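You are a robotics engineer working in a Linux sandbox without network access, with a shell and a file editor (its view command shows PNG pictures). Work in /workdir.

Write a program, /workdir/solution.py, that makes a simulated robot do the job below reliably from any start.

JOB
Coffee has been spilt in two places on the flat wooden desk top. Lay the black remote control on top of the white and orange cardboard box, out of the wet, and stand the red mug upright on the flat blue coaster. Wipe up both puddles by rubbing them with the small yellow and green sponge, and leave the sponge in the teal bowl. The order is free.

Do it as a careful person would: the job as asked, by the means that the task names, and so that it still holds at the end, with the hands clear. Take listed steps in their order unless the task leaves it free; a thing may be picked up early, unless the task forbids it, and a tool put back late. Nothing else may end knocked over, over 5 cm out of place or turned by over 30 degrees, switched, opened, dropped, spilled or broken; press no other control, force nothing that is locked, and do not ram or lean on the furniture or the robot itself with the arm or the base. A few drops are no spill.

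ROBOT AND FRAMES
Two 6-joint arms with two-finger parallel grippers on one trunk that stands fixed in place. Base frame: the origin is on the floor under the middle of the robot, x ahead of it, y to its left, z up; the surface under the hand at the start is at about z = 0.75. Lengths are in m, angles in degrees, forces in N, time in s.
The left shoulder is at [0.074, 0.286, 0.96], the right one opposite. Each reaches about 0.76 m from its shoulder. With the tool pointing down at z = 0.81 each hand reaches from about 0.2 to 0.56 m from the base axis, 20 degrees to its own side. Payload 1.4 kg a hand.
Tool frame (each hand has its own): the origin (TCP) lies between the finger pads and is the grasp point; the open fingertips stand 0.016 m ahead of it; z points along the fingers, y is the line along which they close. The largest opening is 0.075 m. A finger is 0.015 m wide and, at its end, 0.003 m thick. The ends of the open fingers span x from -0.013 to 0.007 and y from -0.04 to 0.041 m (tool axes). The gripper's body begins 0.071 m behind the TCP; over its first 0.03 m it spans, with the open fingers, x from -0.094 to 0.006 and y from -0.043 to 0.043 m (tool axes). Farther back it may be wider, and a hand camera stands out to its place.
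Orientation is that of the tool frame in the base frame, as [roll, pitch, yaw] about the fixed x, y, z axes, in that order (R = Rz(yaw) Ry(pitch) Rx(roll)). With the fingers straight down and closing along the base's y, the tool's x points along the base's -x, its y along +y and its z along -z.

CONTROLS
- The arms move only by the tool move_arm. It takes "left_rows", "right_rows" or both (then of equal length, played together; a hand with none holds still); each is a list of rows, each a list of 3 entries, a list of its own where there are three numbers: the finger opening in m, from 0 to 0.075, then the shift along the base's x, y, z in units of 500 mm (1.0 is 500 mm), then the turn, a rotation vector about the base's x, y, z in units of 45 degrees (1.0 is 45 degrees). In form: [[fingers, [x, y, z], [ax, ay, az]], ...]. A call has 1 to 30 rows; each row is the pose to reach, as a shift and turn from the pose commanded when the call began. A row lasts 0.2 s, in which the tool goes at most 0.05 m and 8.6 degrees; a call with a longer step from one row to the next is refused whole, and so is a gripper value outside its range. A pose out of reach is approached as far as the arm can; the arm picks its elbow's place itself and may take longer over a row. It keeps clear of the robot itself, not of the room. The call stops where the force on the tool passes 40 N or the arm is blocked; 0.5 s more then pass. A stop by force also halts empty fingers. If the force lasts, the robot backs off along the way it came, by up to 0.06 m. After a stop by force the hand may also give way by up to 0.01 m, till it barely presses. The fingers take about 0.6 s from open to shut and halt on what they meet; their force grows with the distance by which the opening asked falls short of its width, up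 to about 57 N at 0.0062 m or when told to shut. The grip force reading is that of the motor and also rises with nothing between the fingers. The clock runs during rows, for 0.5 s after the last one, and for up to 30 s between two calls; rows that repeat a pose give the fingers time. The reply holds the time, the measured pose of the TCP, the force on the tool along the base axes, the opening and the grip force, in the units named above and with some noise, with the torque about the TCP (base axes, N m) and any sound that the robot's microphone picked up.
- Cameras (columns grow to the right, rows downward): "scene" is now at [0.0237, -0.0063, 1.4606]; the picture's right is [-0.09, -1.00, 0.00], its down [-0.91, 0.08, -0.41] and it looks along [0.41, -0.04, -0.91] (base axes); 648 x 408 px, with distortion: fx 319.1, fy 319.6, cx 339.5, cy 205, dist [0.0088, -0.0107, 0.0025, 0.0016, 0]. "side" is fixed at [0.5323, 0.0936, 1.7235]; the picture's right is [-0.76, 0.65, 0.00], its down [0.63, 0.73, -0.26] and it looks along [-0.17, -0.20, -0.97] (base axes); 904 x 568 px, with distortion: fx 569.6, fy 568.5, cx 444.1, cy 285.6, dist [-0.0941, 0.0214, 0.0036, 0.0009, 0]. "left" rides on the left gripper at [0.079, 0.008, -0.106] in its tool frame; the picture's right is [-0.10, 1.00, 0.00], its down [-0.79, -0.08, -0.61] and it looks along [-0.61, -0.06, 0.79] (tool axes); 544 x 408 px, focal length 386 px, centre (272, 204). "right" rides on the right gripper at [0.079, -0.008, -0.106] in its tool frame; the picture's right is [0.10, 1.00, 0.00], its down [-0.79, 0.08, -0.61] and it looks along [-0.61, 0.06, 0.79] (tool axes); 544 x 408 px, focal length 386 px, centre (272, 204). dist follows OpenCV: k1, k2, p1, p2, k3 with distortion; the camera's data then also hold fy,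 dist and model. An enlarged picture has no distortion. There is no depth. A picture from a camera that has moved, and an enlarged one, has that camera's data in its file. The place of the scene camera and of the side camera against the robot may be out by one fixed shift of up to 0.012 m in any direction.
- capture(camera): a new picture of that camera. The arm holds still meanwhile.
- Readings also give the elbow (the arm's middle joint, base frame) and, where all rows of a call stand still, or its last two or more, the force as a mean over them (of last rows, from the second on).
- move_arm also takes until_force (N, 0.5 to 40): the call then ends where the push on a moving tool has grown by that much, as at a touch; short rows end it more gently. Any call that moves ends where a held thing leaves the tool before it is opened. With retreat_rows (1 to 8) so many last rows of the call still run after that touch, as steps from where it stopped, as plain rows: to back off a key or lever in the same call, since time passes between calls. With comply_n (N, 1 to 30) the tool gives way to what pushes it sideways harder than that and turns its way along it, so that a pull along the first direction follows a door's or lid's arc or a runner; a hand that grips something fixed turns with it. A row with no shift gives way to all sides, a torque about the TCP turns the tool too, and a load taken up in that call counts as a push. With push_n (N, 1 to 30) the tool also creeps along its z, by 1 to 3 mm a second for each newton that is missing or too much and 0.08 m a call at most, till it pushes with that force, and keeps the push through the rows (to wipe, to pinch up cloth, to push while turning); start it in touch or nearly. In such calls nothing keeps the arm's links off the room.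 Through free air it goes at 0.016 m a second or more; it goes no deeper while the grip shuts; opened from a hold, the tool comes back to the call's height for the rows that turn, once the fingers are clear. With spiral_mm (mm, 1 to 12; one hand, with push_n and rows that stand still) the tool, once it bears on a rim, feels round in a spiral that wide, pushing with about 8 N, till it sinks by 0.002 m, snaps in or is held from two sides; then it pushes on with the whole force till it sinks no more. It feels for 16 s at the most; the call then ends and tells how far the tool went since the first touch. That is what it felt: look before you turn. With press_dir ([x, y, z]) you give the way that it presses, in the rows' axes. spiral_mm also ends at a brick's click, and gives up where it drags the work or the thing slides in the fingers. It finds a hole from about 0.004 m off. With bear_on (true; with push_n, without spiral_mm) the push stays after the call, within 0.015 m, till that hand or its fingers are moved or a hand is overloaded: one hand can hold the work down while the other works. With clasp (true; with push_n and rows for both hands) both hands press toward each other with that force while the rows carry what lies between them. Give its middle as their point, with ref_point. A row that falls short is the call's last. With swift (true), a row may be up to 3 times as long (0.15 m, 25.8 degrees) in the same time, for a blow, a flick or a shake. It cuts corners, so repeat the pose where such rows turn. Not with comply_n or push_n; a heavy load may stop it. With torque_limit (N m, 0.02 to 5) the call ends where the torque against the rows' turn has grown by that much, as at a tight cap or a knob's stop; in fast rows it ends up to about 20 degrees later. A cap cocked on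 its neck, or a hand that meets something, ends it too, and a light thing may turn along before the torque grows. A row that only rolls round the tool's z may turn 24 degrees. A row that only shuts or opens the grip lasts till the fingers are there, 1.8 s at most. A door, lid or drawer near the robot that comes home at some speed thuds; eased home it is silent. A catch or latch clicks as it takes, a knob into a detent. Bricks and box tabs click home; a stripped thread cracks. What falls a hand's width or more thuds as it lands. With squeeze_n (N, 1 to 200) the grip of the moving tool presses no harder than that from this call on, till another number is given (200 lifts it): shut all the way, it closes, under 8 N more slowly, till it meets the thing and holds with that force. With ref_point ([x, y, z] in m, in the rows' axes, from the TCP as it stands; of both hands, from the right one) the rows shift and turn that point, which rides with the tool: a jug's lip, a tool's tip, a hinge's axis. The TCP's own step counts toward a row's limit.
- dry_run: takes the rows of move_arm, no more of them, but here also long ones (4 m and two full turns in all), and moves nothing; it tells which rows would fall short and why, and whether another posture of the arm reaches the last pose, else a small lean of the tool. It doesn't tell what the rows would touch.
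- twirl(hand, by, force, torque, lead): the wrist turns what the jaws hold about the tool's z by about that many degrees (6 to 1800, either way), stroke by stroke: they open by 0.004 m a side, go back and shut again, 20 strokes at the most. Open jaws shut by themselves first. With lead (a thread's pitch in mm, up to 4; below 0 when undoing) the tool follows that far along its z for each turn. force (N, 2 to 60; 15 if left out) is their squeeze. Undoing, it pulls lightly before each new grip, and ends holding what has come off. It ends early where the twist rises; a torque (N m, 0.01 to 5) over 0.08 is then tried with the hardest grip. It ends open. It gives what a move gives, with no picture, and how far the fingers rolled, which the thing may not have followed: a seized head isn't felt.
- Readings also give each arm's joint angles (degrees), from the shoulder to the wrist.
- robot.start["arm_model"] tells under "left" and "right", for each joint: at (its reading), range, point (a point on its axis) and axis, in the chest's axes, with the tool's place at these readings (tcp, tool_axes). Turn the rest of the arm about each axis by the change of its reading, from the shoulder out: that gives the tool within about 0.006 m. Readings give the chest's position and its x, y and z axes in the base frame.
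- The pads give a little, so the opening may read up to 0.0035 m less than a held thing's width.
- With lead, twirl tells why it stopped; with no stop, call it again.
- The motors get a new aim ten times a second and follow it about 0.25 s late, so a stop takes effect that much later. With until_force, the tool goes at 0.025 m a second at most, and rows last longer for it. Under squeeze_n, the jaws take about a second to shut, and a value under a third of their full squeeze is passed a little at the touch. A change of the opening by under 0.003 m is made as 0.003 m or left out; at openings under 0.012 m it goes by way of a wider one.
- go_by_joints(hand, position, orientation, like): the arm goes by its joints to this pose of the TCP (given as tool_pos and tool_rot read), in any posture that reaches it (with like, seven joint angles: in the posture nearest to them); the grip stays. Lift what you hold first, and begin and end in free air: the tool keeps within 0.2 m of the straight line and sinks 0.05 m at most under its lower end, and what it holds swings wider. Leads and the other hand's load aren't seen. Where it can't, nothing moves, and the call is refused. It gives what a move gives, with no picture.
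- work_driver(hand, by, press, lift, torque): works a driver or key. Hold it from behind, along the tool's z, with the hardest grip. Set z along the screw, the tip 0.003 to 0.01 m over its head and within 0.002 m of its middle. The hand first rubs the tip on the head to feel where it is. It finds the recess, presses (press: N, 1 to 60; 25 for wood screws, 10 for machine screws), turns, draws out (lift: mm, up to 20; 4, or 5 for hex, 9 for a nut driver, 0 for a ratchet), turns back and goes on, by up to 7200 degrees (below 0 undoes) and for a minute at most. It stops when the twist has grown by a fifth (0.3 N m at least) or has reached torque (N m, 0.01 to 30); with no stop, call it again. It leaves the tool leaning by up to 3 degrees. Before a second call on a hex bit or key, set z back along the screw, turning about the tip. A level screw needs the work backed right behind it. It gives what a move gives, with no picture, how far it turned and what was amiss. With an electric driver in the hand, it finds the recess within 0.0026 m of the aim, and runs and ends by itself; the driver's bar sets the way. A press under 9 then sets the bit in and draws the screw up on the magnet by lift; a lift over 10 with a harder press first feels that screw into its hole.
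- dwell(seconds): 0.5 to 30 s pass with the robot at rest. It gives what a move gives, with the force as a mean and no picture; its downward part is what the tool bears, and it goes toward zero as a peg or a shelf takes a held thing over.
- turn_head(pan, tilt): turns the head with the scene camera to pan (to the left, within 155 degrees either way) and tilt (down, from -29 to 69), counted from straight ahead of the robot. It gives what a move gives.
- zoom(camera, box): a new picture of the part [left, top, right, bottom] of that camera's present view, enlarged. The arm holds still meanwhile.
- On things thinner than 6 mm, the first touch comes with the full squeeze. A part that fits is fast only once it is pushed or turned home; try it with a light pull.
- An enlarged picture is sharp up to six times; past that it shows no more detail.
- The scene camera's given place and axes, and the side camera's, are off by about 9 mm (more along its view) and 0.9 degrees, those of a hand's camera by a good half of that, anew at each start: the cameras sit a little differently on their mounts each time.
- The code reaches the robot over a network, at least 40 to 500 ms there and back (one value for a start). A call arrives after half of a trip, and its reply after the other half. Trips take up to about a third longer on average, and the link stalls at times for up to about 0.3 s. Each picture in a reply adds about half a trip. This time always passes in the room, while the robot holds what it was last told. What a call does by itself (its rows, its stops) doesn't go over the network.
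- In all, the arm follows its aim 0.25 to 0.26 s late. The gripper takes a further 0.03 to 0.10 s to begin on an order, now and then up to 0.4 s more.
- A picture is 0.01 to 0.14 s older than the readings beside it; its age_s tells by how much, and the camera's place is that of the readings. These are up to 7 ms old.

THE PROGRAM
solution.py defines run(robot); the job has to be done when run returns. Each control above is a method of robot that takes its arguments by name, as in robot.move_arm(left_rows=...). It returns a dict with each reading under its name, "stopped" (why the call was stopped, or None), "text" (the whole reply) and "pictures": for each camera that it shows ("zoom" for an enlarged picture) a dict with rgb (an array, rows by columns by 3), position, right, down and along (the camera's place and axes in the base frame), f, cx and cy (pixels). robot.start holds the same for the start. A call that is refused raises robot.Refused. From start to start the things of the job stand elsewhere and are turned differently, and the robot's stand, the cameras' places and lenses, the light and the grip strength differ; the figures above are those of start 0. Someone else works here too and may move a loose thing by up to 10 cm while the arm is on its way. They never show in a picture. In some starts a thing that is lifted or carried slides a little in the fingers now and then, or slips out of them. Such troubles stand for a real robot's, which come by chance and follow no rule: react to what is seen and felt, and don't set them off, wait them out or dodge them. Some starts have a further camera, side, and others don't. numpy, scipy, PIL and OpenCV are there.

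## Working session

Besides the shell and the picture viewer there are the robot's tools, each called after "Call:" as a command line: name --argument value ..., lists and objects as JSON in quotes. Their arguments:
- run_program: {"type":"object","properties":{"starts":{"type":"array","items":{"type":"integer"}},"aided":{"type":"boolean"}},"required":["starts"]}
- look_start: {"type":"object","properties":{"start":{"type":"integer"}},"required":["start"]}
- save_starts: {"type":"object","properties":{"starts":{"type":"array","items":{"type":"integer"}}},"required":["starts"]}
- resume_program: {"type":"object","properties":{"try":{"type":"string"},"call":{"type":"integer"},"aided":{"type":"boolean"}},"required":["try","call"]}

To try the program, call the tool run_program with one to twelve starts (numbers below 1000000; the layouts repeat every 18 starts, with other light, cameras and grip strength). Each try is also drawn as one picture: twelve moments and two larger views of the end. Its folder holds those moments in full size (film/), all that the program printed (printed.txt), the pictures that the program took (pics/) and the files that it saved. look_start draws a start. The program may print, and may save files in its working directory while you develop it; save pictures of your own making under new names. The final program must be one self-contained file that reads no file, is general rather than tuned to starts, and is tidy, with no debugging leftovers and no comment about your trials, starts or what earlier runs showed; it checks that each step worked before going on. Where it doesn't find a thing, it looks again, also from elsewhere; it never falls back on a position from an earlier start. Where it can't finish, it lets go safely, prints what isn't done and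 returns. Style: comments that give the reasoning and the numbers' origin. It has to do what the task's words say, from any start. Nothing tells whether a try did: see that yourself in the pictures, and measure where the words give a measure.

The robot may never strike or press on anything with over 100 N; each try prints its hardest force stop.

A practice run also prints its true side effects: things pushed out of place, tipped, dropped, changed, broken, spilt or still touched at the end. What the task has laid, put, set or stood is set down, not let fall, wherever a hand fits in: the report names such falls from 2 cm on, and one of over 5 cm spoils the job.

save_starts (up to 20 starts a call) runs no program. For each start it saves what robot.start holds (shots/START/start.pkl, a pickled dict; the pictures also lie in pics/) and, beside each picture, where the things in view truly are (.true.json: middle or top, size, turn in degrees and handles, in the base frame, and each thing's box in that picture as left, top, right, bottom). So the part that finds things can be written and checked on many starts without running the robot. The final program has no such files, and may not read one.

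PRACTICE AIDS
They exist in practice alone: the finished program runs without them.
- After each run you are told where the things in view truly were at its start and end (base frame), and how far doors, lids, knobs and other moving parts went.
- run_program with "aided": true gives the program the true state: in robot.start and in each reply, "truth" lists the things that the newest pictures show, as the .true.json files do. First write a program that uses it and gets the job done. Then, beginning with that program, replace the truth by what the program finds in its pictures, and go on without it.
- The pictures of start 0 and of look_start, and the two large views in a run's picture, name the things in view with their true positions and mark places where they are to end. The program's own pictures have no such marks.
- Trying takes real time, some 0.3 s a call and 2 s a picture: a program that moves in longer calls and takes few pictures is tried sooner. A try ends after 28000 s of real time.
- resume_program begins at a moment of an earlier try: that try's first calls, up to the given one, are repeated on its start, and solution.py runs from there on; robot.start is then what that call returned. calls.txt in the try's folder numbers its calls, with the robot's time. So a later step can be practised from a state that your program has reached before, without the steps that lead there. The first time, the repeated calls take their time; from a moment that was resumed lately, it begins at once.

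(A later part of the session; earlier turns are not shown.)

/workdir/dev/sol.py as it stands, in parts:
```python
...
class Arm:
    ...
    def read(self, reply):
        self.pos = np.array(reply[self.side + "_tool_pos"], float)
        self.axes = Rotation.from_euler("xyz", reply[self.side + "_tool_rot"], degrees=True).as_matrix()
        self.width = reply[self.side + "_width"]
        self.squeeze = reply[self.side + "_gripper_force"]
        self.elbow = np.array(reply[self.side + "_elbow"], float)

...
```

```bash
cd /workdir; cat src/e_plan.py
```

```text
# ------------------------------------------------------------------------------ finding room

# A microphone hangs from a boom over the far left of the desk, at the height of the wrist. It is
# ahead of this point, to its left and above it: by up to 0.15 m, depending on where the robot stands.
MICROPHONE, MICROPHONE_SPREAD = np.array([0.47, 0.12, 1.05]), 0.15

# A hand first looks at a thing from where this point of the tool's axes lies 45 mm beyond the
# thing's near end: it then shows whole. The second look is from just over the grasp.
LOOK_AT = np.array([-0.035, 0.0, 0.13])
NEAR_LOOK = 0.040              # the fingertips are then still 17 mm above the thing


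def holds_for(name, thing):
    """The ways to take a thing, each with what speaks against it (0 is best)."""
    shape = thing.shape
    if name == "mug":
        # It is wider than the fingers open, so they pinch its wall just under the rim. The coaster
        # is only reached with the hand leaning far forward, which also keeps the wrist under the
        # microphone. Held by its left wall, the mug stays in view of the head.
        return [(Hold(name, shape, np.array([-0.003, -side * 0.037, 0.011 - shape.height]), yaw, tilt, 0.05),
                 abs(tilt - 56) / 100 + 0.3 * (side < 0))
                for side in (1, -1) for tilt in (56, 50, 42, 34) for yaw in range(0, 360, 10)]
    # The others are taken across. At a tilt of 25 the hand's camera sees them best.
    turns = list(itertools.product((0, 180), range(5, 45, 5)))
    if name == "sponge":
        # By its upper 23 mm, so that the fingertips stay clear while it rubs. Close to the
        # robot's platform there may only be room to take it beyond its middle.
        return [(Hold(name, shape, np.array([-beyond, 0.0, 0.023 - shape.height - TIP_DROP]), yaw, tilt, OPEN),
                 abs(tilt - 25) / 100 + 15 * beyond) for yaw, tilt in turns for beyond in (0.0, 0.02)]
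    # The remote with the fingertips down on the desk. Where the box stands close by, the finger
    # on that side comes down close to the remote, or short of its middle and so past the box's corner.
    return [(Hold(name, shape, np.array([short, 0.0, -TIP_DROP]), yaw, tilt, 0.066, aside),
             abs(tilt - 25) / 100 + 20 * abs(aside) + 120 * short ** 2)
            for yaw, tilt in turns for aside in (0.0, -0.004, 0.004) for short in (0.0, 0.025, 0.045)]


class Planner:
    """Rates poses of one arm among the things as they now stand, all in that arm's own readings."""

    def __init__(self, arm, desk, without=()):
        self.arm = arm
        without = set(without) | ({arm.load.name} if arm.load else set())
        self.obstacles = [thing.shifted(arm.offset) for name, thing in desk.things.items() if name not in without]
        # By dry_run, the robot refuses to come within 27 mm of its platform.
        self.obstacles.append(PLATFORM.shifted((0.027, 0.0, 0.02)))

    def balls(self, pose, width, hold):
        return np.vstack(self.arm.body(pose, width) + ((hold.thing_at(pose).balls(),) if hold else ()))

    def room(self, pose, width, hold=None):
        """Least distance of the hand, and of what it holds, from the obstacles."""
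        balls = self.balls(pose, width, hold)
        return min((thing.gap(balls[:, :3]) - balls[:, 3]).min() for thing in self.obstacles)

    def rate(self, pose, width, hold=None):
        """1 with 2 cm of room and 15 degrees to spare in every joint; under 0 it can't be done.

        The hand's model is generous, so up to 5 mm of overlap mean a brush at the worst.
        """
        reach = self.arm.posture(pose)[0] / 15
        return reach if reach < 0 else min(reach, (self.room(pose, width, hold) + 0.005) / 0.025, 1.0)

    def grasp_pose(self, hold, thing):
        heading = self.arm.facing(thing.foot, thing.yaw - hold.yaw)
        return hold.pose_for(thing.foot + hold.aside * along(heading + 90), heading)

    def rate_grasp(self, hold, thing):
        pose = self.grasp_pose(hold, thing)
        rating = self.rate(pose, hold.opening)
        if rating > 0 and thing.shape is MUG:
            rating = min(rating, thing.handle_gap(self.arm.body(pose, hold.opening)[0][:, :3]).min() / 0.02)
        return rating

    def look_pose(self, hold, thing):
        """A pose that looks at a thing from as steeply above as reach and room allow."""
        heading = self.grasp_pose(hold, thing).heading
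        point = thing.foot + thing.shape.height / 2 * UP - max(thing.shape.length / 2 - 0.045, 0) * along(heading)
        poses = [Pose(point, heading, tilt) for tilt in (10, 20, 30, 40)]
        return max((pose.shifted(-pose.axes @ LOOK_AT) for pose in poses), key=lambda pose:
                   min(self.rate(pose, hold.opening), 0.7) - 10 * self.overhead(pose) - pose.tilt / 500)

    def best_place(self, hold, foot, yaw=None):
        """The best way to set a held thing down at a place, lying about along yaw if given.

        Returns its rating, what speaks against it, and the pose (None if there is no way).
        """
        own = bearing(foot - self.arm.base)
        if yaw is None:
            headings = [(own + off, abs(off - 10) / 300) for off in range(-60, 61, 10)]
        else:
            headings = [(self.arm.facing(foot, yaw + end + off - hold.yaw), (off / 38) ** 2)
                        for end in (0, 180) for off in range(-30, 31, 10)]
        best = (-np.inf, 0.0, None)
        for heading, against in headings:
            pose = hold.pose_for(foot, heading)
            raised = pose.shifted(0.045 * UP)              # as when the hand comes and leaves
            rating = min(self.rate(pose, hold.opening, hold), self.arm.posture(raised)[0] / 8)
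            against += 3 * self.overhead(raised)
            if rating > 0 and rating - against > best[0] - best[1]:
                best = (rating, against, pose)
        return best

    def overhead(self, pose):
        """The risk, from 0 to 1, that the wrist meets the microphone."""
        balls = self.arm.posture(pose)[1]
        return np.clip((balls[:, :3] + balls[:, 3:] - MICROPHONE) / MICROPHONE_SPREAD, 0, 1).prod(axis=1).max()

    def clear_height(self, pose, margin):
        """The least height of a pose at which the hand and its load pass a margin clear of the things."""
        balls, height = self.balls(pose, self.arm.width, self.arm.load), DESK_Z
        for thing in self.obstacles:
            # Measured at this height, the way to the mug takes in all of its handle.
            beside = thing.gap(np.c_[balls[:, :2], np.full(len(balls), thing.foot[2] + 0.6 * thing.shape.height)])
            over = (balls[:, 3] + margin) ** 2 - np.maximum(beside, 0) ** 2
            lifts = thing.top + np.sqrt(over[over > 0]) - balls[over > 0, 2]
            height = max(height, pose.pos[2] + lifts.max(initial=-1.0))
        return min(height, 1.02)

    def raised(self, poses, margin):
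        """The course with each pose as low as the things under it allow, and no slope over 45 degrees."""
        heights = np.full(len(poses), min(poses[0].pos[2], poses[-1].pos[2]))
        heights[[0, -1]] = poses[0].pos[2], poses[-1].pos[2]
        heights = np.maximum(heights, [self.clear_height(pose, margin) for pose in poses])
        way = np.cumsum([level_gap(a.pos, b.pos) for a, b in zip(poses[:1] + poses, poses)])
        heights = (heights - np.abs(way[:, None] - way)).max(axis=1)
        return [pose.at_height(z) for pose, z in zip(poses, heights)]

    def tumble(self, pose):
        """The risk, from 0 to about 1, that a carried mug would tip over if it slipped out here.

        It lands on its foot from low over free desk, but not on an edge; and nearer to
        the robot than it stood, the desk may end.
        """
        load = self.arm.load
        if not load or load.shape is not MUG:
            return 0.0
        foot = load.thing_at(pose).foot
        edges = [thing.shape.height for thing in self.obstacles
                 if thing.covers(foot, -MUG.corner) and not thing.covers(foot, 0.01)]
        is_near = foot[0] < self.arm.taken_from.foot[0] + self.arm.offset[0] - 0.015
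        return np.sqrt(sum(edges) / BOX.height) + 20 * (foot[2] - DESK_Z) ** 2 + is_near

    def way_to(self, end, margin, pace):
        """A course to above the end: direct, or round by a point or two where that is safer.

        A wrist near the microphone or a joint near its end is a present danger; a slip is rare.
        """
        arm, start = self.arm, self.arm.pose
        first, last = arm.polar(start), arm.polar(end)

        def rated(swing, *radii):
            spots = [start.pos] + [arm.base + radius * along(swing) for radius in radii] + [end.pos]
            way = np.cumsum([level_gap(a, b) + 1e-6 for a, b in itertools.pairwise(spots)])
            poses = [start]
            for radius, share in zip(radii, way / way[-1]):
                via = arm.from_polar(swing, radius, *(first + share * (last - first))[2:])
                poses += arm.course(poses[-1], via, pace)
            poses = self.raised(poses + arm.course(poses[-1], end, pace), margin)
            risk = sum(self.overhead(pose) ** 2 + 0.1 * max(3 - arm.posture(pose)[0], 0) + 0.02 * self.tumble(pose)
                       for pose in poses)
            return risk + 0.001 * len(poses), risk, poses

        options = [rated(first[0])]
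        if options[0][1] > 0.001:
            lanes = [np.interp(shares, (0, 1), (first[1], last[1])) for shares in ((0.15, 1.0), (0.3, 0.8))]
            options += [rated(swing, *radii) for radii in [(0.30,), (0.43,), (0.56,), *lanes]
                        for swing in np.linspace(min(first[0], last[0]) - 25, max(first[0], last[0]), 8)]
        return min(options, key=lambda option: option[0])[2]

    def strokes(self, hold, wet):
        """Poses for rubbing a wet patch: from side to side, working back toward the robot.

        Pushed ahead, the sponge digs in, as the wrist gives way downward; sideways it slides.
        It trails the aim by up to 15 mm, so its middle is sent right to the patch's sides.
        """
        middle = (wet.min(axis=0) + wet.max(axis=0)) / 2
        best = (-np.inf, None)
        for off in range(-60, 61, 15):
            heading = bearing(middle - self.arm.base) + off
            frame = turn(heading * UP)
            own = (wet - middle) @ frame
            low, high = own.min(axis=0), own.max(axis=0)
            ahead = (low[0] + high[0]) / 2 + max((high[0] - low[0]) / 2 - 0.025, 0.008) * np.linspace(1, -1, 7)
            sides = (low[1] + high[1]) / 2 + max((high[1] - low[1]) / 2 + 0.005, 0.028) * (-1.0) ** np.arange(7)
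            poses, cut = [], 0.0
            for spot in np.c_[ahead, sides, np.zeros(7)] @ frame.T:
                # A stroke is cut short where it would come within 1 cm of something.
                for share in np.linspace(1, 0, 11):
                    pose = hold.pose_for(middle + share * spot, heading)
                    if self.rate(pose, self.arm.width, hold) > 0.6:
                        break
                poses.append(pose)
                cut += 1 - share
            rating = min(self.rate(pose, self.arm.width, hold) for pose in poses) - cut - abs(off) / 200
            if rating > best[0]:
                best = (rating, poses)
        return best[1]
```

```bash
cd /workdir; cat src/f_job.py
```

```text
# ------------------------------------------------------------------------------ the job

SPONGE_SQUEEZE = 0.62          # share of its width that the sponge is squeezed to: about 8 N
# What the fingers read in a sound grip. The mug's wall is 4.5 mm thick, but a flat finger
# spans its curve, and the more so the deeper it reaches in.
GRIP_WIDTHS = {"mug": (0.0065, 0.015), "remote": (0.036, 0.047)}
# How far the hand is pressed on to set a thing down (m, see Arm.sink). The mug's 4 N make it hang
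# some 20 mm below its aim, so the coaster bears most of them before the press comes up to zero.
PRESS = {"mug": -0.007, "remote": 0.003, "sponge": 0.005}


class Job:
    def __init__(self, robot):
        self.left, self.right = self.arms = [Arm(robot, side) for side in ("left", "right")]
        self.desk = Desk(robot, self.arms)
        self.seen = set()
        self.has_rubbed = self.dry = False
        for arm in self.arms:
            first = View(robot.start["pictures"][arm.side]), arm.pos, arm.axes
            self.clear_away(arm)
            arm.calibrate([first, (arm.take(), arm.pos, arm.axes)])
        self.desk.calibrate()

    @staticmethod
    def parked(arm):
        """High up at its own side, where it is out of the head's view."""
        return Pose(np.array([0.24, 0.43 * arm.outward, 1.0]), 30 * arm.outward, 0.0)

    def planner(self, arm, *without):
        return Planner(arm, self.desk, without)

    def travel(self, arm, end):
        """Go to a pose clear of everything. A load goes gently and no higher than it must."""
        if not arm.load:
            arm.drop_trim()
        # Under the mug's weight the hand hangs up to 2 cm lower than it reads.
        margin = 0.03 if arm.load and arm.load.shape is MUG else 0.02
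        pace = 0.02 if arm.load else 0.03
        way = self.planner(arm).way_to(end, margin, pace)
        arm.play(arm.course(arm.pose, way[0], pace) + way[1:] + arm.course(way[-1], end, pace))
        self.check_load(arm)

    def check_load(self, arm):
        if arm.load and not arm.holds():
            raise Setback(f"the {arm.load.name} has slipped out of the fingers")

    # -- taking and setting down

    def choose_hold(self, arm, name, places):
        """The hold that suits both the grasp and the places where the thing has to go: (planner, foot, yaw)."""
        thing = self.desk.things[name].shifted(arm.offset)
        # What it lies on is not in the way: the open fingers fit onto the box and into the bowl.
        planner = self.planner(arm, name, *(base for base in ("box", "bowl") if self.rests_on(name, base)))
        rated = [(planner.rate_grasp(hold, thing),
                  against + 4 * planner.overhead(planner.grasp_pose(hold, thing).shifted(0.06 * UP)), hold)
                 for hold, against in holds_for(name, thing)]
        best, best_rating = None, -np.inf
        for grasp, against, hold in sorted(rated, key=lambda entry: entry[1] - entry[0]):
            if grasp > 0 and grasp - against > best_rating:
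                ratings, drawbacks, _ = zip(*(there.best_place(hold, foot, yaw) for there, foot, yaw in places))
                rating = min(grasp, *ratings) - against - max(drawbacks)
                if rating > best_rating:
                    best, best_rating = hold, rating
        if best is None:
            raise Setback(f"there is no way to take the {name} where it has to go")
        return best

    def close_in(self, arm, hold):
        """Bring the open fingers round a thing, guided by the hand's camera."""
        name = hold.name
        planner = self.planner(arm)
        thing = self.desk.things[name].shifted(arm.offset)
        level = self.desk.things[name].foot[2]
        arm.opening = hold.opening
        self.travel(arm, planner.look_pose(hold, thing))
        if self.desk.has_changed(arm):
            raise Setback("something has been moved")
        # Head and hand disagree by up to 3 cm sideways and 2 cm in height.
        view = arm.look()
        thing = search(view, thing, 0.036, [thing.yaw], 0.02)
        thing, lean = refine(view, thing, rise=0.012, lean=3.0, pivot=arm.pos)
        if thing.support < SURE or abs(thing.foot[2] - level) > 0.04:
            raise Setback(f"the {arm.side} hand doesn't find the {name}")
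        arm.move(planner.grasp_pose(hold, thing).shifted(NEAR_LOOK * UP), 0.015)
        # From so near only part of the thing shows, so the first look's findings are kept to within 1 cm.
        view = arm.look(lean)
        thing = search(view, thing, 0.008, [thing.yaw], 0.008)
        thing = refine(view, thing, slack=0.005, twist=5.0, rise=0.005, lean=1.5, pivot=arm.pos)[0]
        if thing.support < SURE:
            raise Setback(f"the {name} isn't under the fingers")
        arm.offset = thing.foot - self.desk.things[name].foot
        for other in self.arms:        # it is mostly the head's error, and so the best first guess for both
            other.offset = other.offset if other.offset.any() else arm.offset
        grasp = planner.grasp_pose(hold, thing)
        arm.move(grasp.at_height(arm.pose.pos[2]))
        # The remote is thinner than the camera's sense of height is good, so the fingertips feel for the desk.
        floor = grasp.pos[2] - (0.012 if name == "remote" else 0.0)
        # Camera and readings are each out by up to 15 mm in height, their mean by less.
        if arm.sink(floor, 0.005, 0.008) and arm.pos[2] > grasp.pos[2] - arm.offset[2] / 2 + 0.014:
            raise Setback(f"the {arm.side} hand has met something on its way down")

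    def take(self, arm, hold):
        """Grip a thing and lift it."""
        self.close_in(arm, hold)
        arm.set_opening(SPONGE_SQUEEZE * hold.shape.width if hold.name == "sponge" else 0.0)
        least, most = GRIP_WIDTHS.get(hold.name, (arm.opening - 0.005, arm.opening + 0.005))
        for _ in range(2):
            if hold.shape is MUG and arm.holds() and arm.width < least + 0.0005:   # only the tips have it: go deeper
                arm.set_opening(hold.opening)
                arm.sink(arm.pos[2] - 0.005, 0.005, 0.005)
                arm.set_opening(0.0)
        if not (arm.holds() and least < arm.width < most):
            raise Setback(f"the fingers didn't close properly on the {hold.name}")
        arm.load, arm.taken_from = hold, self.desk.things.pop(hold.name)
        arm.drop_trim()
        arm.move(replace(arm.pose, pos=arm.pos + 0.045 * UP), 0.012)
        arm.make_up()
        self.check_load(arm)

    def sight_load(self, arm, z):
        """Once the held thing bears on a level, the head sees exactly where it is. Put the offset right by that.

        Returns the correction. The readings are within 2 cm, and a fit of a thing so largely
        hidden is only trusted with half of what shows borne out.
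        """
        carried = arm.carried()
        guess = replace(carried, foot=np.r_[carried.foot[:2], z])
        view = self.desk.picture(guess.foot + 0.03 * UP, 0.14)
        view.reveal(guess.shape.looks, "blue", "teal")
        fit = seek(view, guess, 0.02, 0.0)
        correction = (guess.foot - fit.foot) * (fit.support > 0.48 and level_gap(guess.foot, fit.foot) < 0.026)
        arm.offset = arm.offset + correction
        return correction

    def set_on(self, arm, name, rise):
        """Set the held thing down on another, so high above that one's foot, and let go once it sits right."""
        desk, load = self.desk, arm.load
        desk.survey()
        for attempt in range(5):
            base = desk.place_of(name)
            goal = base.foot + rise * UP
            down = self.planner(arm, name).best_place(load, goal + arm.offset,
                                                      base.yaw if load.shape is REMOTE else None)[2]
            if down is None:
                raise Setback(f"the {name} is out of reach")
            hover = down.shifted((base.top - goal[2] + 0.04) * UP)
            self.travel(arm, hover)
            if desk.has_changed(arm):
                continue
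            bears = arm.sink(down.pos[2] - 0.03, PRESS[load.name] + 0.001 * attempt, 0.005)
            self.check_load(arm)
            if bears and not desk.has_changed(arm):
                # Heights read true within 15 mm. If it is higher, it has caught on the bowl's rim or on the box.
                # The long remote may hang askew, and so touch with one end while its middle is 15 mm up.
                caught = arm.carried().foot[2] > goal[2] + (0.032 if load.shape is REMOTE else 0.02)
                if load.shape is MUG or (caught and load.shape is not REMOTE):
                    self.sight_load(arm, arm.carried().foot[2] if caught else goal[2])
                # The coaster is only 16 mm wider than the mug's foot; box and bowl leave more play.
                play = (0.008 if load.shape is MUG else 0.012) + 0.002 * attempt
                if not caught and level_gap(arm.carried().foot, goal) < play:
                    return self.let_go(arm)
            arm.move(arm.pose.at_height(hover.pos[2]), 0.015)
        raise Setback(f"the {load.name} doesn't come to sit on the {name}")

    def let_go(self, arm):
        """Open the fingers and draw them out, up and back along their own slant."""
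        arm.relax(0.004)
        self.desk.things[arm.load.name] = arm.carried()
        arm.set_opening(arm.load.opening)
        arm.load = None
        bowl = self.desk.things.get("bowl")
        if bowl and bowl.covers(arm.pos - arm.offset):
            self.centre_over(arm, bowl.shifted(arm.offset))
        arm.move(arm.pose.shifted(0.045 * UP - 0.015 * along(arm.pose.heading)), 0.015)

    @staticmethod
    def centre_over(arm, bowl):
        """The sponge settles in the bowl's middle; a finger that leant on it there would roll it out up the wall."""
        view = arm.look()
        bowl = refine(view, search(view, bowl, 0.016, [0.0], 0.012), slack=0.01, rise=0.008, lean=3.0, pivot=arm.pos)[0]
        if bowl.support > SURE:
            across = along(arm.pose.heading + 90)
            arm.move(replace(arm.pose, pos=arm.pos + across * np.clip((bowl.foot - arm.pos) @ across, -0.01, 0.01)))
            arm.make_up()

    def put_aside(self, arm):
        """Set the held thing down on the free place nearest to where it was taken."""
        arm.move(arm.pose.shifted(0.04 * UP), 0.015)
        self.desk.survey()
        planner = self.planner(arm)
        grid = np.arange(-0.12, 0.121, 0.02)
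        home = np.r_[arm.taken_from.foot[:2], MAT_Z] + arm.offset
        for shift in sorted((np.array([x, y, 0.0]) for x in grid if x > -0.03 for y in grid), key=np.linalg.norm):
            rating, _, down = planner.best_place(arm.load, home + shift)
            if rating > 0.3:
                self.travel(arm, down.shifted(0.04 * UP))
                return
        raise Setback(f"there is no free place for the {arm.load.name}")

    def clear_away(self, arm):
        """Bring a hand from wherever it is back to its side, empty."""
        parked = self.parked(arm)
        for attempt in range(4):
            try:
                if arm.load and arm.holds():
                    if attempt < 2:    # after that, wherever it is will have to do
                        self.put_aside(arm)
                    arm.sink(DESK_Z - 0.03 - arm.load.foot[2], PRESS[arm.load.name] + 0.003, 0.005)
                    self.let_go(arm)
                arm.load = None
                if np.linalg.norm(arm.pos - parked.pos) > 0.03:
                    arm.drop_trim()
                    if arm.opening < arm.width + 0.003 and arm.holds():
                        arm.set_opening(min(arm.width + 0.035, OPEN))
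                    # At this height the fingers pass over a mug, wherever it may have got to.
                    arm.move(arm.pose.at_height(max(arm.pose.pos[2], 0.885)), 0.025)
                    arm.opening = OPEN
                    self.travel(arm, parked)
                    arm.check_aim()
                return
            except Setback as setback:
                print(f"While clearing the {arm.side} hand away: {setback}.")

    # -- the steps

    def move_onto(self, name, base_name):
        arm, base = self.left, self.desk.things[base_name]
        goal = base.foot + base.shape.height * UP + arm.offset
        place = self.planner(arm, name, base_name), goal, base.yaw if name == "remote" else None
        self.take(arm, self.choose_hold(arm, name, [place]))
        # Under a load the hand reaches this much farther out than it reads.
        arm.offset = arm.offset - 0.006 * along(bearing(goal - arm.base))
        self.set_on(arm, base_name, base.shape.height)

    def use_sponge(self):
        arm, desk = self.right, self.desk
        # The strokes reach up to 4 cm beyond a puddle's middle.
        places = [puddle.mean(axis=0) for puddle in desk.puddles]
        places = [place + 0.04 * along(bearing(place - arm.base)) for place in places]
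        places.append(desk.things["bowl"].foot)
        planner = self.planner(arm, *desk.things)
        self.take(arm, self.choose_hold(arm, "sponge", [(planner, place + arm.offset, None) for place in places]))
        if not self.dry:
            self.wipe_up(arm)
        self.set_on(arm, "bowl", SPONGE_IN_BOWL)

    def wipe_up(self, arm):
        """Rub wherever the head sees coffee, until it sees none."""
        # From here the hand hides neither the puddles nor the bowl.
        aside = arm.load.pose_for(np.array([0.33, -0.36, DESK_Z + 0.07]), -10.0)
        for rounds_left in range(6, -1, -1):
            self.travel(arm, aside)
            self.desk.survey()
            patches = self.desk.puddles
            if self.has_rubbed:
                patches = [patch for patch in map(self.desk.still_wet, patches) if len(patch)]
            self.dry = not patches
            if self.dry or not rounds_left:
                return
            self.has_rubbed = True
            # The farthest comes last: from there the offset holds best for the bowl.
            for patch in sorted(patches, key=lambda patch: patch[:, 0].mean()):
                self.rub(arm, patch + arm.offset)

    def rub(self, arm, wet):
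        poses = self.planner(arm).strokes(arm.load, wet)
        level = poses[0].pos[2]
        self.travel(arm, poses[0].shifted(0.035 * UP))
        arm.drop_trim()
        arm.sink(level - 0.02, 0.003, 0.004)
        level = arm.pose.pos[2]
        correction = self.sight_load(arm, DESK_Z)
        for pose in poses:
            arm.move(pose.shifted(correction).at_height(level), 0.016)
            self.check_load(arm)
            if level_gap(arm.pos, arm.pose.pos) > 0.028:   # it sticks: press less
                level += 0.003
        arm.move(replace(arm.pose, pos=arm.pos + 0.04 * UP), 0.015)

    # -- what is left to do

    def missing(self):
        """The things of the job that the latest survey didn't show. The coaster may hide under the mug."""
        return NAMES - self.seen - {"wallet"} - ({"coaster"} if self.rests_on("mug", "coaster") else set())

    def outlooks(self):
        """Pictures of the desk, one after the other as they are asked for, and whether each is the head's."""
        yield self.desk.overview(), True
        for side in (0.3, -0.3):       # farther to each side
            yield self.desk.picture(np.array([0.42, side, DESK_Z]), 0.24), True
        for arm in self.arms:          # from the side and high up, a hand sees behind the box and the mug
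            try:
                self.travel(arm, Pose(np.array([0.32, 0.38 * arm.outward, 0.98]), -40 * arm.outward, 0.0))
            except Setback as setback:
                print(f"While looking round: {setback}.")
            view = arm.look()
            self.clear_away(arm)
            yield view, False

    def look_over(self):
        """Survey the desk, and look from elsewhere for what doesn't show."""
        desk, self.seen = self.desk, set()
        for view, by_head in self.outlooks():
            self.seen |= desk.survey(view, self.missing() if self.seen else NAMES, by_head)
            if not self.has_rubbed:    # later on, a smear could pass for a puddle
                desk.find_puddles(view)
            if not self.missing() and (self.has_rubbed or len(desk.puddles) == 2):
                return

    def rests_on(self, name, base, margin=0.0):
        """Whether a thing was just seen on another, with its middle at least a margin inside that one's edge."""
        things = self.desk.things
        return (name in self.seen and {name, base} <= set(things) and things[base].covers(things[name].foot, margin)
                and (base == "bowl" or things[name].foot[2] > things[base].top - 0.003))

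    def undone(self):
        """The steps that the latest survey shows not to be done: (words, things needed, action).

        The margins are the radius of the mug's foot and half the remote's width.
        """
        steps = []
        if not self.rests_on("mug", "coaster", 0.033):
            steps.append(("standing the mug on the coaster", {"mug", "coaster"},
                          lambda: self.move_onto("mug", "coaster")))
        if not self.rests_on("remote", "box", 0.020):
            steps.append(("laying the remote on the box", {"remote", "box"},
                          lambda: self.move_onto("remote", "box")))
        # The mug goes first and so makes room for the hand, unless it has to go round the box, where the remote lies.
        if self.desk.stands_between("box", "mug", "coaster"):
            steps.reverse()
        if not self.dry or not self.rests_on("sponge", "bowl", SEATED):
            steps.append(("leaving the sponge in the bowl" if self.dry else "wiping up the coffee",
                          {"sponge", "bowl"}, self.use_sponge))
        return steps

    def work(self):
        tries = Counter()
        while True:
            self.look_over()
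            steps = [step for step in self.undone() if step[1] <= self.seen and tries[step[0]] < 8]
            if not steps:
                return
            # A step that keeps failing lets the next go ahead, which may clear its way.
            words, _, action = min(steps, key=lambda step: tries[step[0]] // 3)
            tries[words] += 1
            try:
                action()
            except Setback as setback:
                print(f"While {words}: {setback}.")
            for arm in self.arms:
                self.clear_away(arm)


def run(robot):
    job = Job(robot)
    job.work()
    left = [words for words, _, _ in job.undone()]
    if len(job.desk.puddles) < 2:
        left.append("finding both puddles")
    print("Not done: " + "; ".join(left) + "." if left else "All is done.")
```

```bash
cd /workdir; cat dev/chg.py dev/build.sh dev/mk.sh dev/rec.py dev/z_dev.py; ls runs | tail -30
```

```text
"""every has_changed==True in these runs: which thing, and the truth"""
from replay import *
import io,contextlib
ims=[];labs=[]
for run in sys.argv[1:]:
    out=[]
    def hook(S,R):
        f=S.Desk.has_changed; g=S.Desk.survey; last={}
        def survey(self,view=None,names=S.NAMES,*aa):
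            view=view or self.overview(); last['v']=view; last['s']=g(self,view,names,*aa); return last['s']
        def hc(self,*a):
            before=dict(self.things); r=f(self,*a)
            if r:
                T=truth_at(R.L,R.i); v=last['v']; ch=[n for n in before if n not in self.things or S.level_gap(before[n].foot,self.things[n].foot)>.012]
                out.append(f'{run} {R.i} '+str([(n,before[n].foot.round(3),(self.things[n].foot.round(3),round(float(self.things[n].support),2)) if n in self.things else 'gone',true_thing(S,T,n).foot.round(3) if n!='wallet' else 0) for n in ch]))
                im=(255*(v.rgb/255.)**.7).astype(np.uint8); im[v.hidden>0]=im[v.hidden>0]*0.75+(0,0,60)
                im=draw(S,v,[before[n] for n in ch],im,col=(0,255,0)); ims.append(draw(S,v,[self.things[n] for n in ch if n in self.things],im)); labs.append(f'{run[-2:]}:{R.i}')
            return r
        S.Desk.has_changed=hc; S.Desk.survey=survey
    with contextlib.redirect_stdout(io.StringIO()): replay(run,hook=hook)
    print('\n'.join(out))
if ims: sheet(ims[:4],min(len(ims),2),'a.png',labs)
#!/bin/bash
cd /workdir; cat src/[a-y]_*.py > dev/sol.py
#!/bin/bash
cd /workdir; bash dev/build.sh; cat dev/sol.py dev/rec.py dev/z_dev.py > solution.py; python3 -m py_compile solution.py; date


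# ---- development only
import pickle
class Rec:
    def __init__(s,robot): s._r=robot; s.start=robot.start; s.Refused=robot.Refused; s.log=[('start',{},robot.start)]
    def __getattr__(s,name):
        f=getattr(s._r,name)
        def call(**kw):
            r=f(**kw); s.log.append((name,kw,r))
            if r.get('stopped'): print('  STOP',r['time'],r['stopped'][:70])
            return r
        return call
    def note(s,*a): s.log.append(('note',{},a))
    def save(s): pickle.dump(s.log,open('log.pkl','wb'))
def true_thing(T,name):
    key={'mug':'mug','coaster':'printed coaster','box':'thermal box','remote':'remote control','bowl':'food bowl','sponge':'sponge'}[name]
    t=[t for t in T if t['name']==key][0]; c=np.array(t['centre'],float); shape=globals()[name.upper()]
    if name=='sponge':
        k=np.array(t['corners'])[:,:2]; e=[k[1]-k[0],k[2]-k[1]]; e=max(e,key=np.linalg.norm)
        return Thing(shape,np.r_[c[:2],c[2]-0.016],bearing(e))
    yaw=t['yaw']+(90 if name=='remote' else 0); c[2]=t['foot_top_z'][0]
    if name=='mug': c=c-0.019*along(yaw)
    return Thing(shape,c,yaw)
def mm(v): return np.round(np.array(v)*1000,1)


_run=run
def run(robot):
    if 'left' not in robot.start.get('pictures',{}):
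        robot.start['pictures']={s:robot.capture(camera=s)['pictures'][s] for s in('left','right')}
    robot=Rec(robot)
    try: _run(robot)
    finally: robot.save()
026_start414
026_start415
026_start416
026_start418
026_start420
026_start421
027_start504
027_start505
027_start506
027_start507
027_start508
027_start509
027_start510
027_start511
027_start512
027_start513
027_start514
027_start515
028_start522
028_start523
028_start524
028_start525
028_start527
028_start528
028_start529
028_start532
028_start534
028_start535
028_start536
028_start537
```

```bash
cd /workdir/dev; time python3 chg.py 028_start525 028_start528 028_start529 028_start535 028_start536 2>&1 | tail -20
```

```text
028_start525 12 [('mug', array([0.316, 0.24 , 0.753]), (array([0.326, 0.157, 0.753]), 0.62), array([0.347, 0.174, 0.753]))]
028_start528 12 [('mug', array([0.338, 0.171, 0.753]), (array([0.362, 0.156, 0.753]), 0.67), array([0.377, 0.149, 0.753]))]
028_start529 12 [('mug', array([0.307, 0.1  , 0.753]), (array([0.277, 0.148, 0.753]), 0.71), array([0.294, 0.153, 0.753]))]
028_start535 12 [('mug', array([0.389, 0.099, 0.753]), (array([0.381, 0.181, 0.753]), 0.73), array([0.395, 0.183, 0.753]))]
028_start536 12 [('mug', array([0.309, 0.127, 0.753]), (array([0.314, 0.048, 0.753]), 0.73), array([0.314, 0.047, 0.753]))]
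real	3m32.523s
user	3m32.923s
sys	0m0.580s
```

View /workdir/a.png

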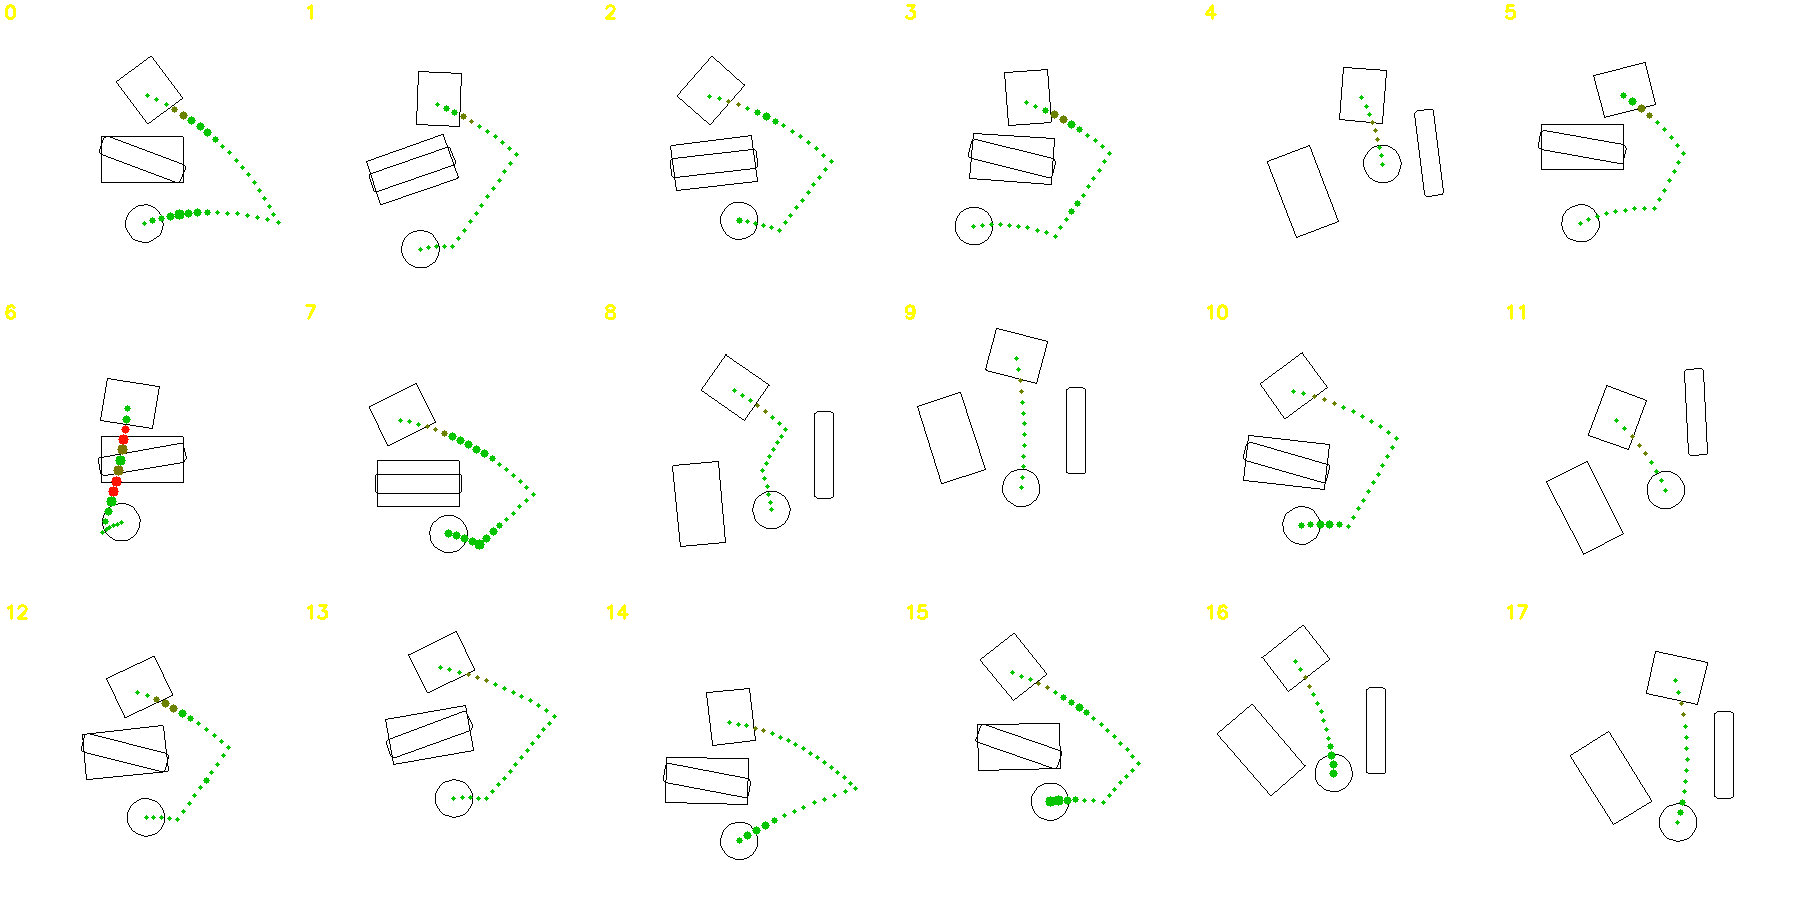

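```bash
cd /workdir/dev; cat t51.py; cat replay.py; ls -la a.png ../a.png; cat ../runs/028_start525/printed.txt
```

```text
from common import *
short={'mug':'mug','remote control':'rem','sponge':'spo','thermal box':'box','printed coaster':'coa','food bowl':'bowl','leather wallet':'wal'}
for f in sorted(glob.glob('/workdir/runs/0[12][0-9]_*/log.pkl')):
    if '/026' in f: continue
    L=pickle.load(open(f,'rb')); last={}; tcp={}; out=[]
    for i,(n,k,r) in enumerate(L):
        if not isinstance(r,dict): continue
        for s in('left','right'):
            if s+'_tool_pos' in r: tcp[s]=(np.array(r[s+'_tool_pos']),r[s+'_gripper_force'],r[s+'_width'])
        for t in r.get('truth') or []:
            if t['name'] in short:
                c=np.array(t['centre']); nm=short[t['name']]
                now=any(np.linalg.norm(p-c)<.1 and g>2 for p,g,w in tcp.values()) and nm in('mug','rem','spo')
                if nm in last:
                    o,oy,held=last[nm]
                    if np.linalg.norm(c-o)>.025 and not held and not now: out.append(f"{i}:{nm}{o[:2].round(2).tolist()}->{c[:2].round(2).tolist()} {oy}->{t.get('yaw')} L{tcp['left'][0].round(2).tolist()} w{tcp['left'][2]:.3f}")
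                last[nm]=(c,t.get('yaw'),now)
    if out: print(f.split('/')[-2],*out)
"""replay RUN: runs the run's own solution.py against its log; records every refine() result"""
import sys,types; from common import *
class Done(Exception): pass
class Fake:
    class Refused(Exception): pass
    def __init__(s,L,stop): s.L=[e for e in L]; s.i=0; s.start=L[0][2]; s.stop=stop
    def __getattr__(s,name):
        def call(**kw):
            s.i+=1
            while s.i<len(s.L) and s.L[s.i][0]=='note': s.i+=1
            if s.i>=len(s.L) or s.i>s.stop: raise Done()
            n,k,r=s.L[s.i]
            if n!=name: print('diverged at',s.i,n,name); raise Done()
            return r
        return call
def module(path):
    S=types.ModuleType('S'); sys.modules['S']=S; exec(compile(open(path).read(),path,'exec'),S.__dict__); return S
def replay(run,stop=9999,path=None,hook=None):
    L=pickle.load(open(f'/workdir/runs/{run}/log.pkl','rb'))
    S=module(path or f'/workdir/runs/{run}/solution.py'); R=Fake(L,stop); fits=[]
    f0=S.refine
    def refine(view,guess,*a,**k):
        out=f0(view,guess,*a,**k); fits.append((R.i,view,guess,k,out)); return out
    S.refine=refine
    if hook: hook(S,R)
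    job=S.Job.__new__(S.Job)
    try: job.__init__(R); job.work()
    except (Done,S.Setback): pass
    return S,L,job,fits
def truth_at(L,i):
    T={}
    for n,k,r in L[:i+1]:
        if isinstance(r,dict):
            for t in r.get('truth') or []: T[t['name']]=t
    return T
-rw-r--r-- 1 agent agent   52386 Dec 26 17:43 ../a.png
-rw-r--r-- 1 agent agent 1494495 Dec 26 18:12 a.png
While laying the remote on the box: something has been moved.
While laying the remote on the box: the left hand has met something on its way down.
  STOP 222.8 stopped in row 2 (right hand): the held thing left the tool; the comma
All is done.
```

View /workdir/dev/a.png

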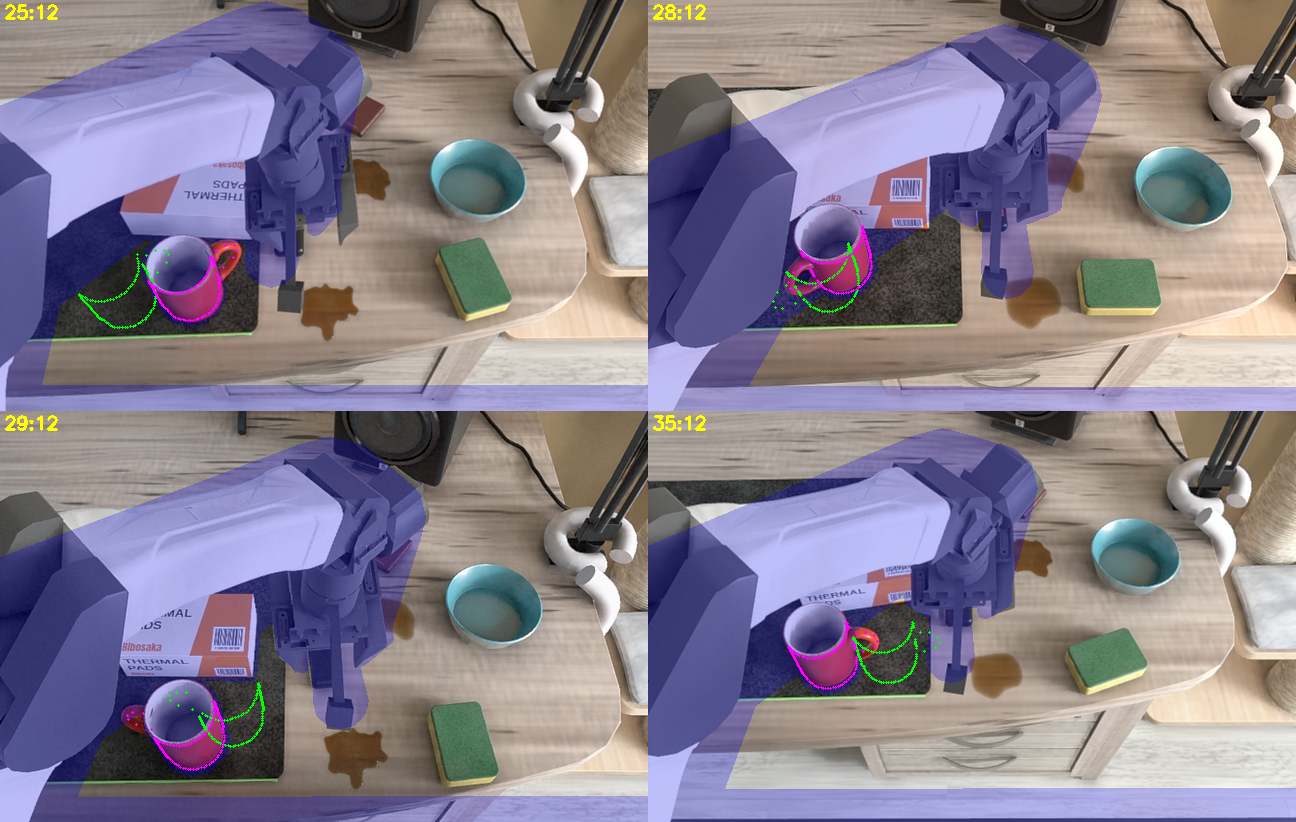

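```bash
cd /workdir; cat runs/027_start514/printed.txt; ls runs/027_start514 runs/027_start514/pics | head -60; cat dev/t22.py; cat dev/common.py
```

```text
While standing the mug on the coaster: the left arm was stopped: stopped in row 15 (left hand): the held thing left the tool; the commanded pose is now the measured one.
While standing the mug on the coaster: the left hand doesn't find the mug.
While standing the mug on the coaster: the left hand doesn't find the mug.
While standing the mug on the coaster: the left hand doesn't find the mug.
While standing the mug on the coaster: the left hand doesn't find the mug.
While standing the mug on the coaster: the left hand doesn't find the mug.
While standing the mug on the coaster: the left hand doesn't find the mug.
While standing the mug on the coaster: the left hand doesn't find the mug.
Not done: standing the mug on the coaster.
runs/027_start514:
calls.txt
film
film.png
pics
printed.txt
solution.py

runs/027_start514/pics:
000_left.json
000_left.png
000_right.json
000_right.png
000_scene.json
000_scene.png
000_side.json
000_side.png
002_scene.json
002_scene.png
005_left.json
005_left.png
010_right.json
010_right.png
011_zoom.json
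011_zoom.png
012_zoom.json
012_zoom.png
015_zoom.json
015_zoom.png
016_left.json
016_left.png
019_left.json
019_left.png
032_zoom.json
032_zoom.png
038_zoom.json
038_zoom.png
039_zoom.json
039_zoom.png
040_zoom.json
040_zoom.png
043_left.json
043_left.png
048_zoom.json
048_zoom.png
049_left.json
049_left.png
053_zoom.json
053_zoom.png
054_zoom.json
054_zoom.png
055_zoom.json
055_zoom.png
058_left.json
058_left.png
064_right.json
064_right.png
069_zoom.json
069_zoom.png
070_left.json
"""the new survey, run in the shadow of logged runs: reports changes and wrong places"""
from replay import *
import io,contextlib,copy
N=module('/workdir/dev/sol.py')
for run in sys.argv[1:]:
    out=[]; cnt=[0]
    def hook(S,R):
        D=N.Desk.__new__(N.Desk); D.things={}; g=S.Desk.survey; st={'base':None,'load':None}
        def conv(t): return N.Thing(next(getattr(N,n) for n in('MUG','REMOTE','SPONGE') if getattr(S,n) is t.shape),t.foot,t.yaw)
        def survey(self,view=None,names=S.NAMES,*aa):
            view=view or self.overview(); v=N.View.__new__(N.View); v.__dict__.update(view.__dict__); v.hidden=view.hidden.copy(); D.arms=self.arms
            load=[a.load.name for a in self.arms if a.load]
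            if load: D.things.pop(load[0],None); st['load']=load[0]
            elif st['load']:
                if st['load'] in self.things: D.things[st['load']]=conv(self.things[st['load']])
                st['load']=None
            before=dict(D.things); seen=D.survey(v,names); T=truth_at(R.L,R.i); cnt[0]+=1
            err={k:(D.things[k].foot-true_thing(N,T,k).foot) for k in D.things if k!='wallet'}
            if st['base'] is None: st['base']=np.median(list(err.values()),axis=0)*(1,1,0)
            bad={k:((e-st['base'])*1000).round().astype(int).tolist() for k,e in err.items() if np.linalg.norm(e-st['base'])>.012}
            ch={k:('gone' if k not in D.things else round(N.level_gap(w.foot,D.things[k].foot)*1000)) for k,w in before.items() if k not in D.things or N.level_gap(w.foot,D.things[k].foot)>.012}
            parked=min(a.pos[2] for a in self.arms)>.97
            if bad or ch or (parked and len(seen)<7): out.append(f"{run} {R.i} {'parked' if parked else ''} miss {N.NAMES-seen} changed {ch} bad {bad}")
            return g(self,view,names,*aa)
        S.Desk.survey=survey
    with contextlib.redirect_stdout(io.StringIO()): replay(run,hook=hook)
    print('\n'.join(out+[f'{run} {cnt[0]} surveys']),flush=True)
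import pickle, json, glob, os, numpy as np, cv2
def load(s): return pickle.load(open(f'/workdir/shots/{s}/start.pkl','rb'))
def truth(s):
    T={}
    for f in glob.glob(f'/workdir/shots/{s}/pics/*.true.json'):
        for t in json.load(open(f))['things']: T.setdefault(t['name'],t)
    return T
def sheet(ims,cols,path,labels=None):
    h=max(i.shape[0] for i in ims); w=max(i.shape[1] for i in ims)
    rows=(len(ims)+cols-1)//cols
    out=np.zeros((rows*h,cols*w,3),np.uint8)
    for k,i in enumerate(ims):
        i=np.ascontiguousarray(i).copy()
        if labels: cv2.putText(i,str(labels[k]),(4,18),0,0.6,(255,255,0),2)
        r,c=divmod(k,cols); out[r*h:r*h+i.shape[0],c*w:c*w+i.shape[1]]=i
    cv2.imwrite(path,out[...,::-1])
from scipy.spatial.transform import Rotation as Rot
from scipy.optimize import least_squares
np.set_printoptions(precision=4,suppress=True,linewidth=170)
def cam(p):
    K=np.array([[p['f'],0,p['cx']],[0,p.get('fy',p['f']),p['cy']],[0,0,1.]])
    return K,np.array(p.get('dist',np.zeros(5)),float),Rot.from_matrix(np.array([p['right'],p['down'],p['along']]).T).as_matrix(),np.array(p['position'],float)
def ray(p,uv):
    K,D,R,c=cam(p); n=cv2.undistortPoints(np.array(uv,float).reshape(-1,1,2),K,D).reshape(-1,2)
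    return c,np.c_[n,np.ones(len(n))]@R.T
def proj(p,X,R=None,c=None):
    K,D,R0,c0=cam(p); R=R0 if R is None else R; c=c0 if c is None else c
    return cv2.projectPoints((np.array(X,float).reshape(-1,3)-c)@R,np.zeros(3),np.zeros(3),K,D)[0].reshape(-1,2)
def true_thing(S,T,name):
    key={'mug':'mug','coaster':'printed coaster','box':'thermal box','remote':'remote control','bowl':'food bowl','sponge':'sponge'}[name]
    t=T[key]; c=np.array(t['centre'],float); shape=getattr(S,name.upper())
    if name=='sponge':
        k=np.array(t['corners'])[:,:2]; e=[k[1]-k[0],k[2]-k[1]]; e=max(e,key=np.linalg.norm)
        return S.Thing(shape,np.r_[c[:2],c[2]-0.016],S.bearing(e))
    yaw=t['yaw']+(90 if name=='remote' else 0); c[2]=t['foot_top_z'][0]
    if name=='mug': c=c-0.019*S.along(yaw)
    return S.Thing(shape,c,yaw)
def draw(S,view,things,im=None,lean=None,pivot=None,col=(255,0,255)):
    im=(255*(view.rgb/255.)**0.7).astype(np.uint8) if im is None else im
    for t in things:
        P=S.outline(view,t)[0]
        if t.shape is S.MUG: P=np.vstack([P,t.handle()])
        if lean is not None: P=(P-pivot)@S.turn(lean)+pivot
        for q in view.project(P):
            if np.abs(q).max()<5000: cv2.circle(im,(int(round(q[0])),int(round(q[1]))),1,col,-1)
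    return im
```

```bash
cd /workdir; bash dev/build.sh; cp dev/sol.py solution.py; python3 -m py_compile solution.py; awk 'length>120' solution.py | wc -l; python3 - <<'E'
import ast,re,collections
src=open('solution.py').read(); t=ast.parse(src)
names=[n.name for n in ast.walk(t) if isinstance(n,(ast.FunctionDef,ast.ClassDef))]
names+=[x.id for n in t.body if isinstance(n,ast.Assign) for tg in n.targets for x in ast.walk(tg) if isinstance(x,ast.Name)]
print([n for n in names if len(re.findall(r'\b'+n+r'\b',src))<2])
attrs=set(re.findall(r'self\.(\w+)',src)); print([a for a in attrs if len(re.findall(r'\.'+a+r'\b',src))<2])
E
grep -n -i -E "pickle|open\(|truth|start [0-9]|trial|layout|earlier" solution.py
```

```text
0
['run']
['outlooks', 'drawn_in', 'within_limits', 'use_sponge', 'tumble', 'look_over', 'close_in', 'clear_height', 'wipe_up', 'sight', 'put_aside', 'room', 'centre_over', 'rub', 'raised', 'parked']
```

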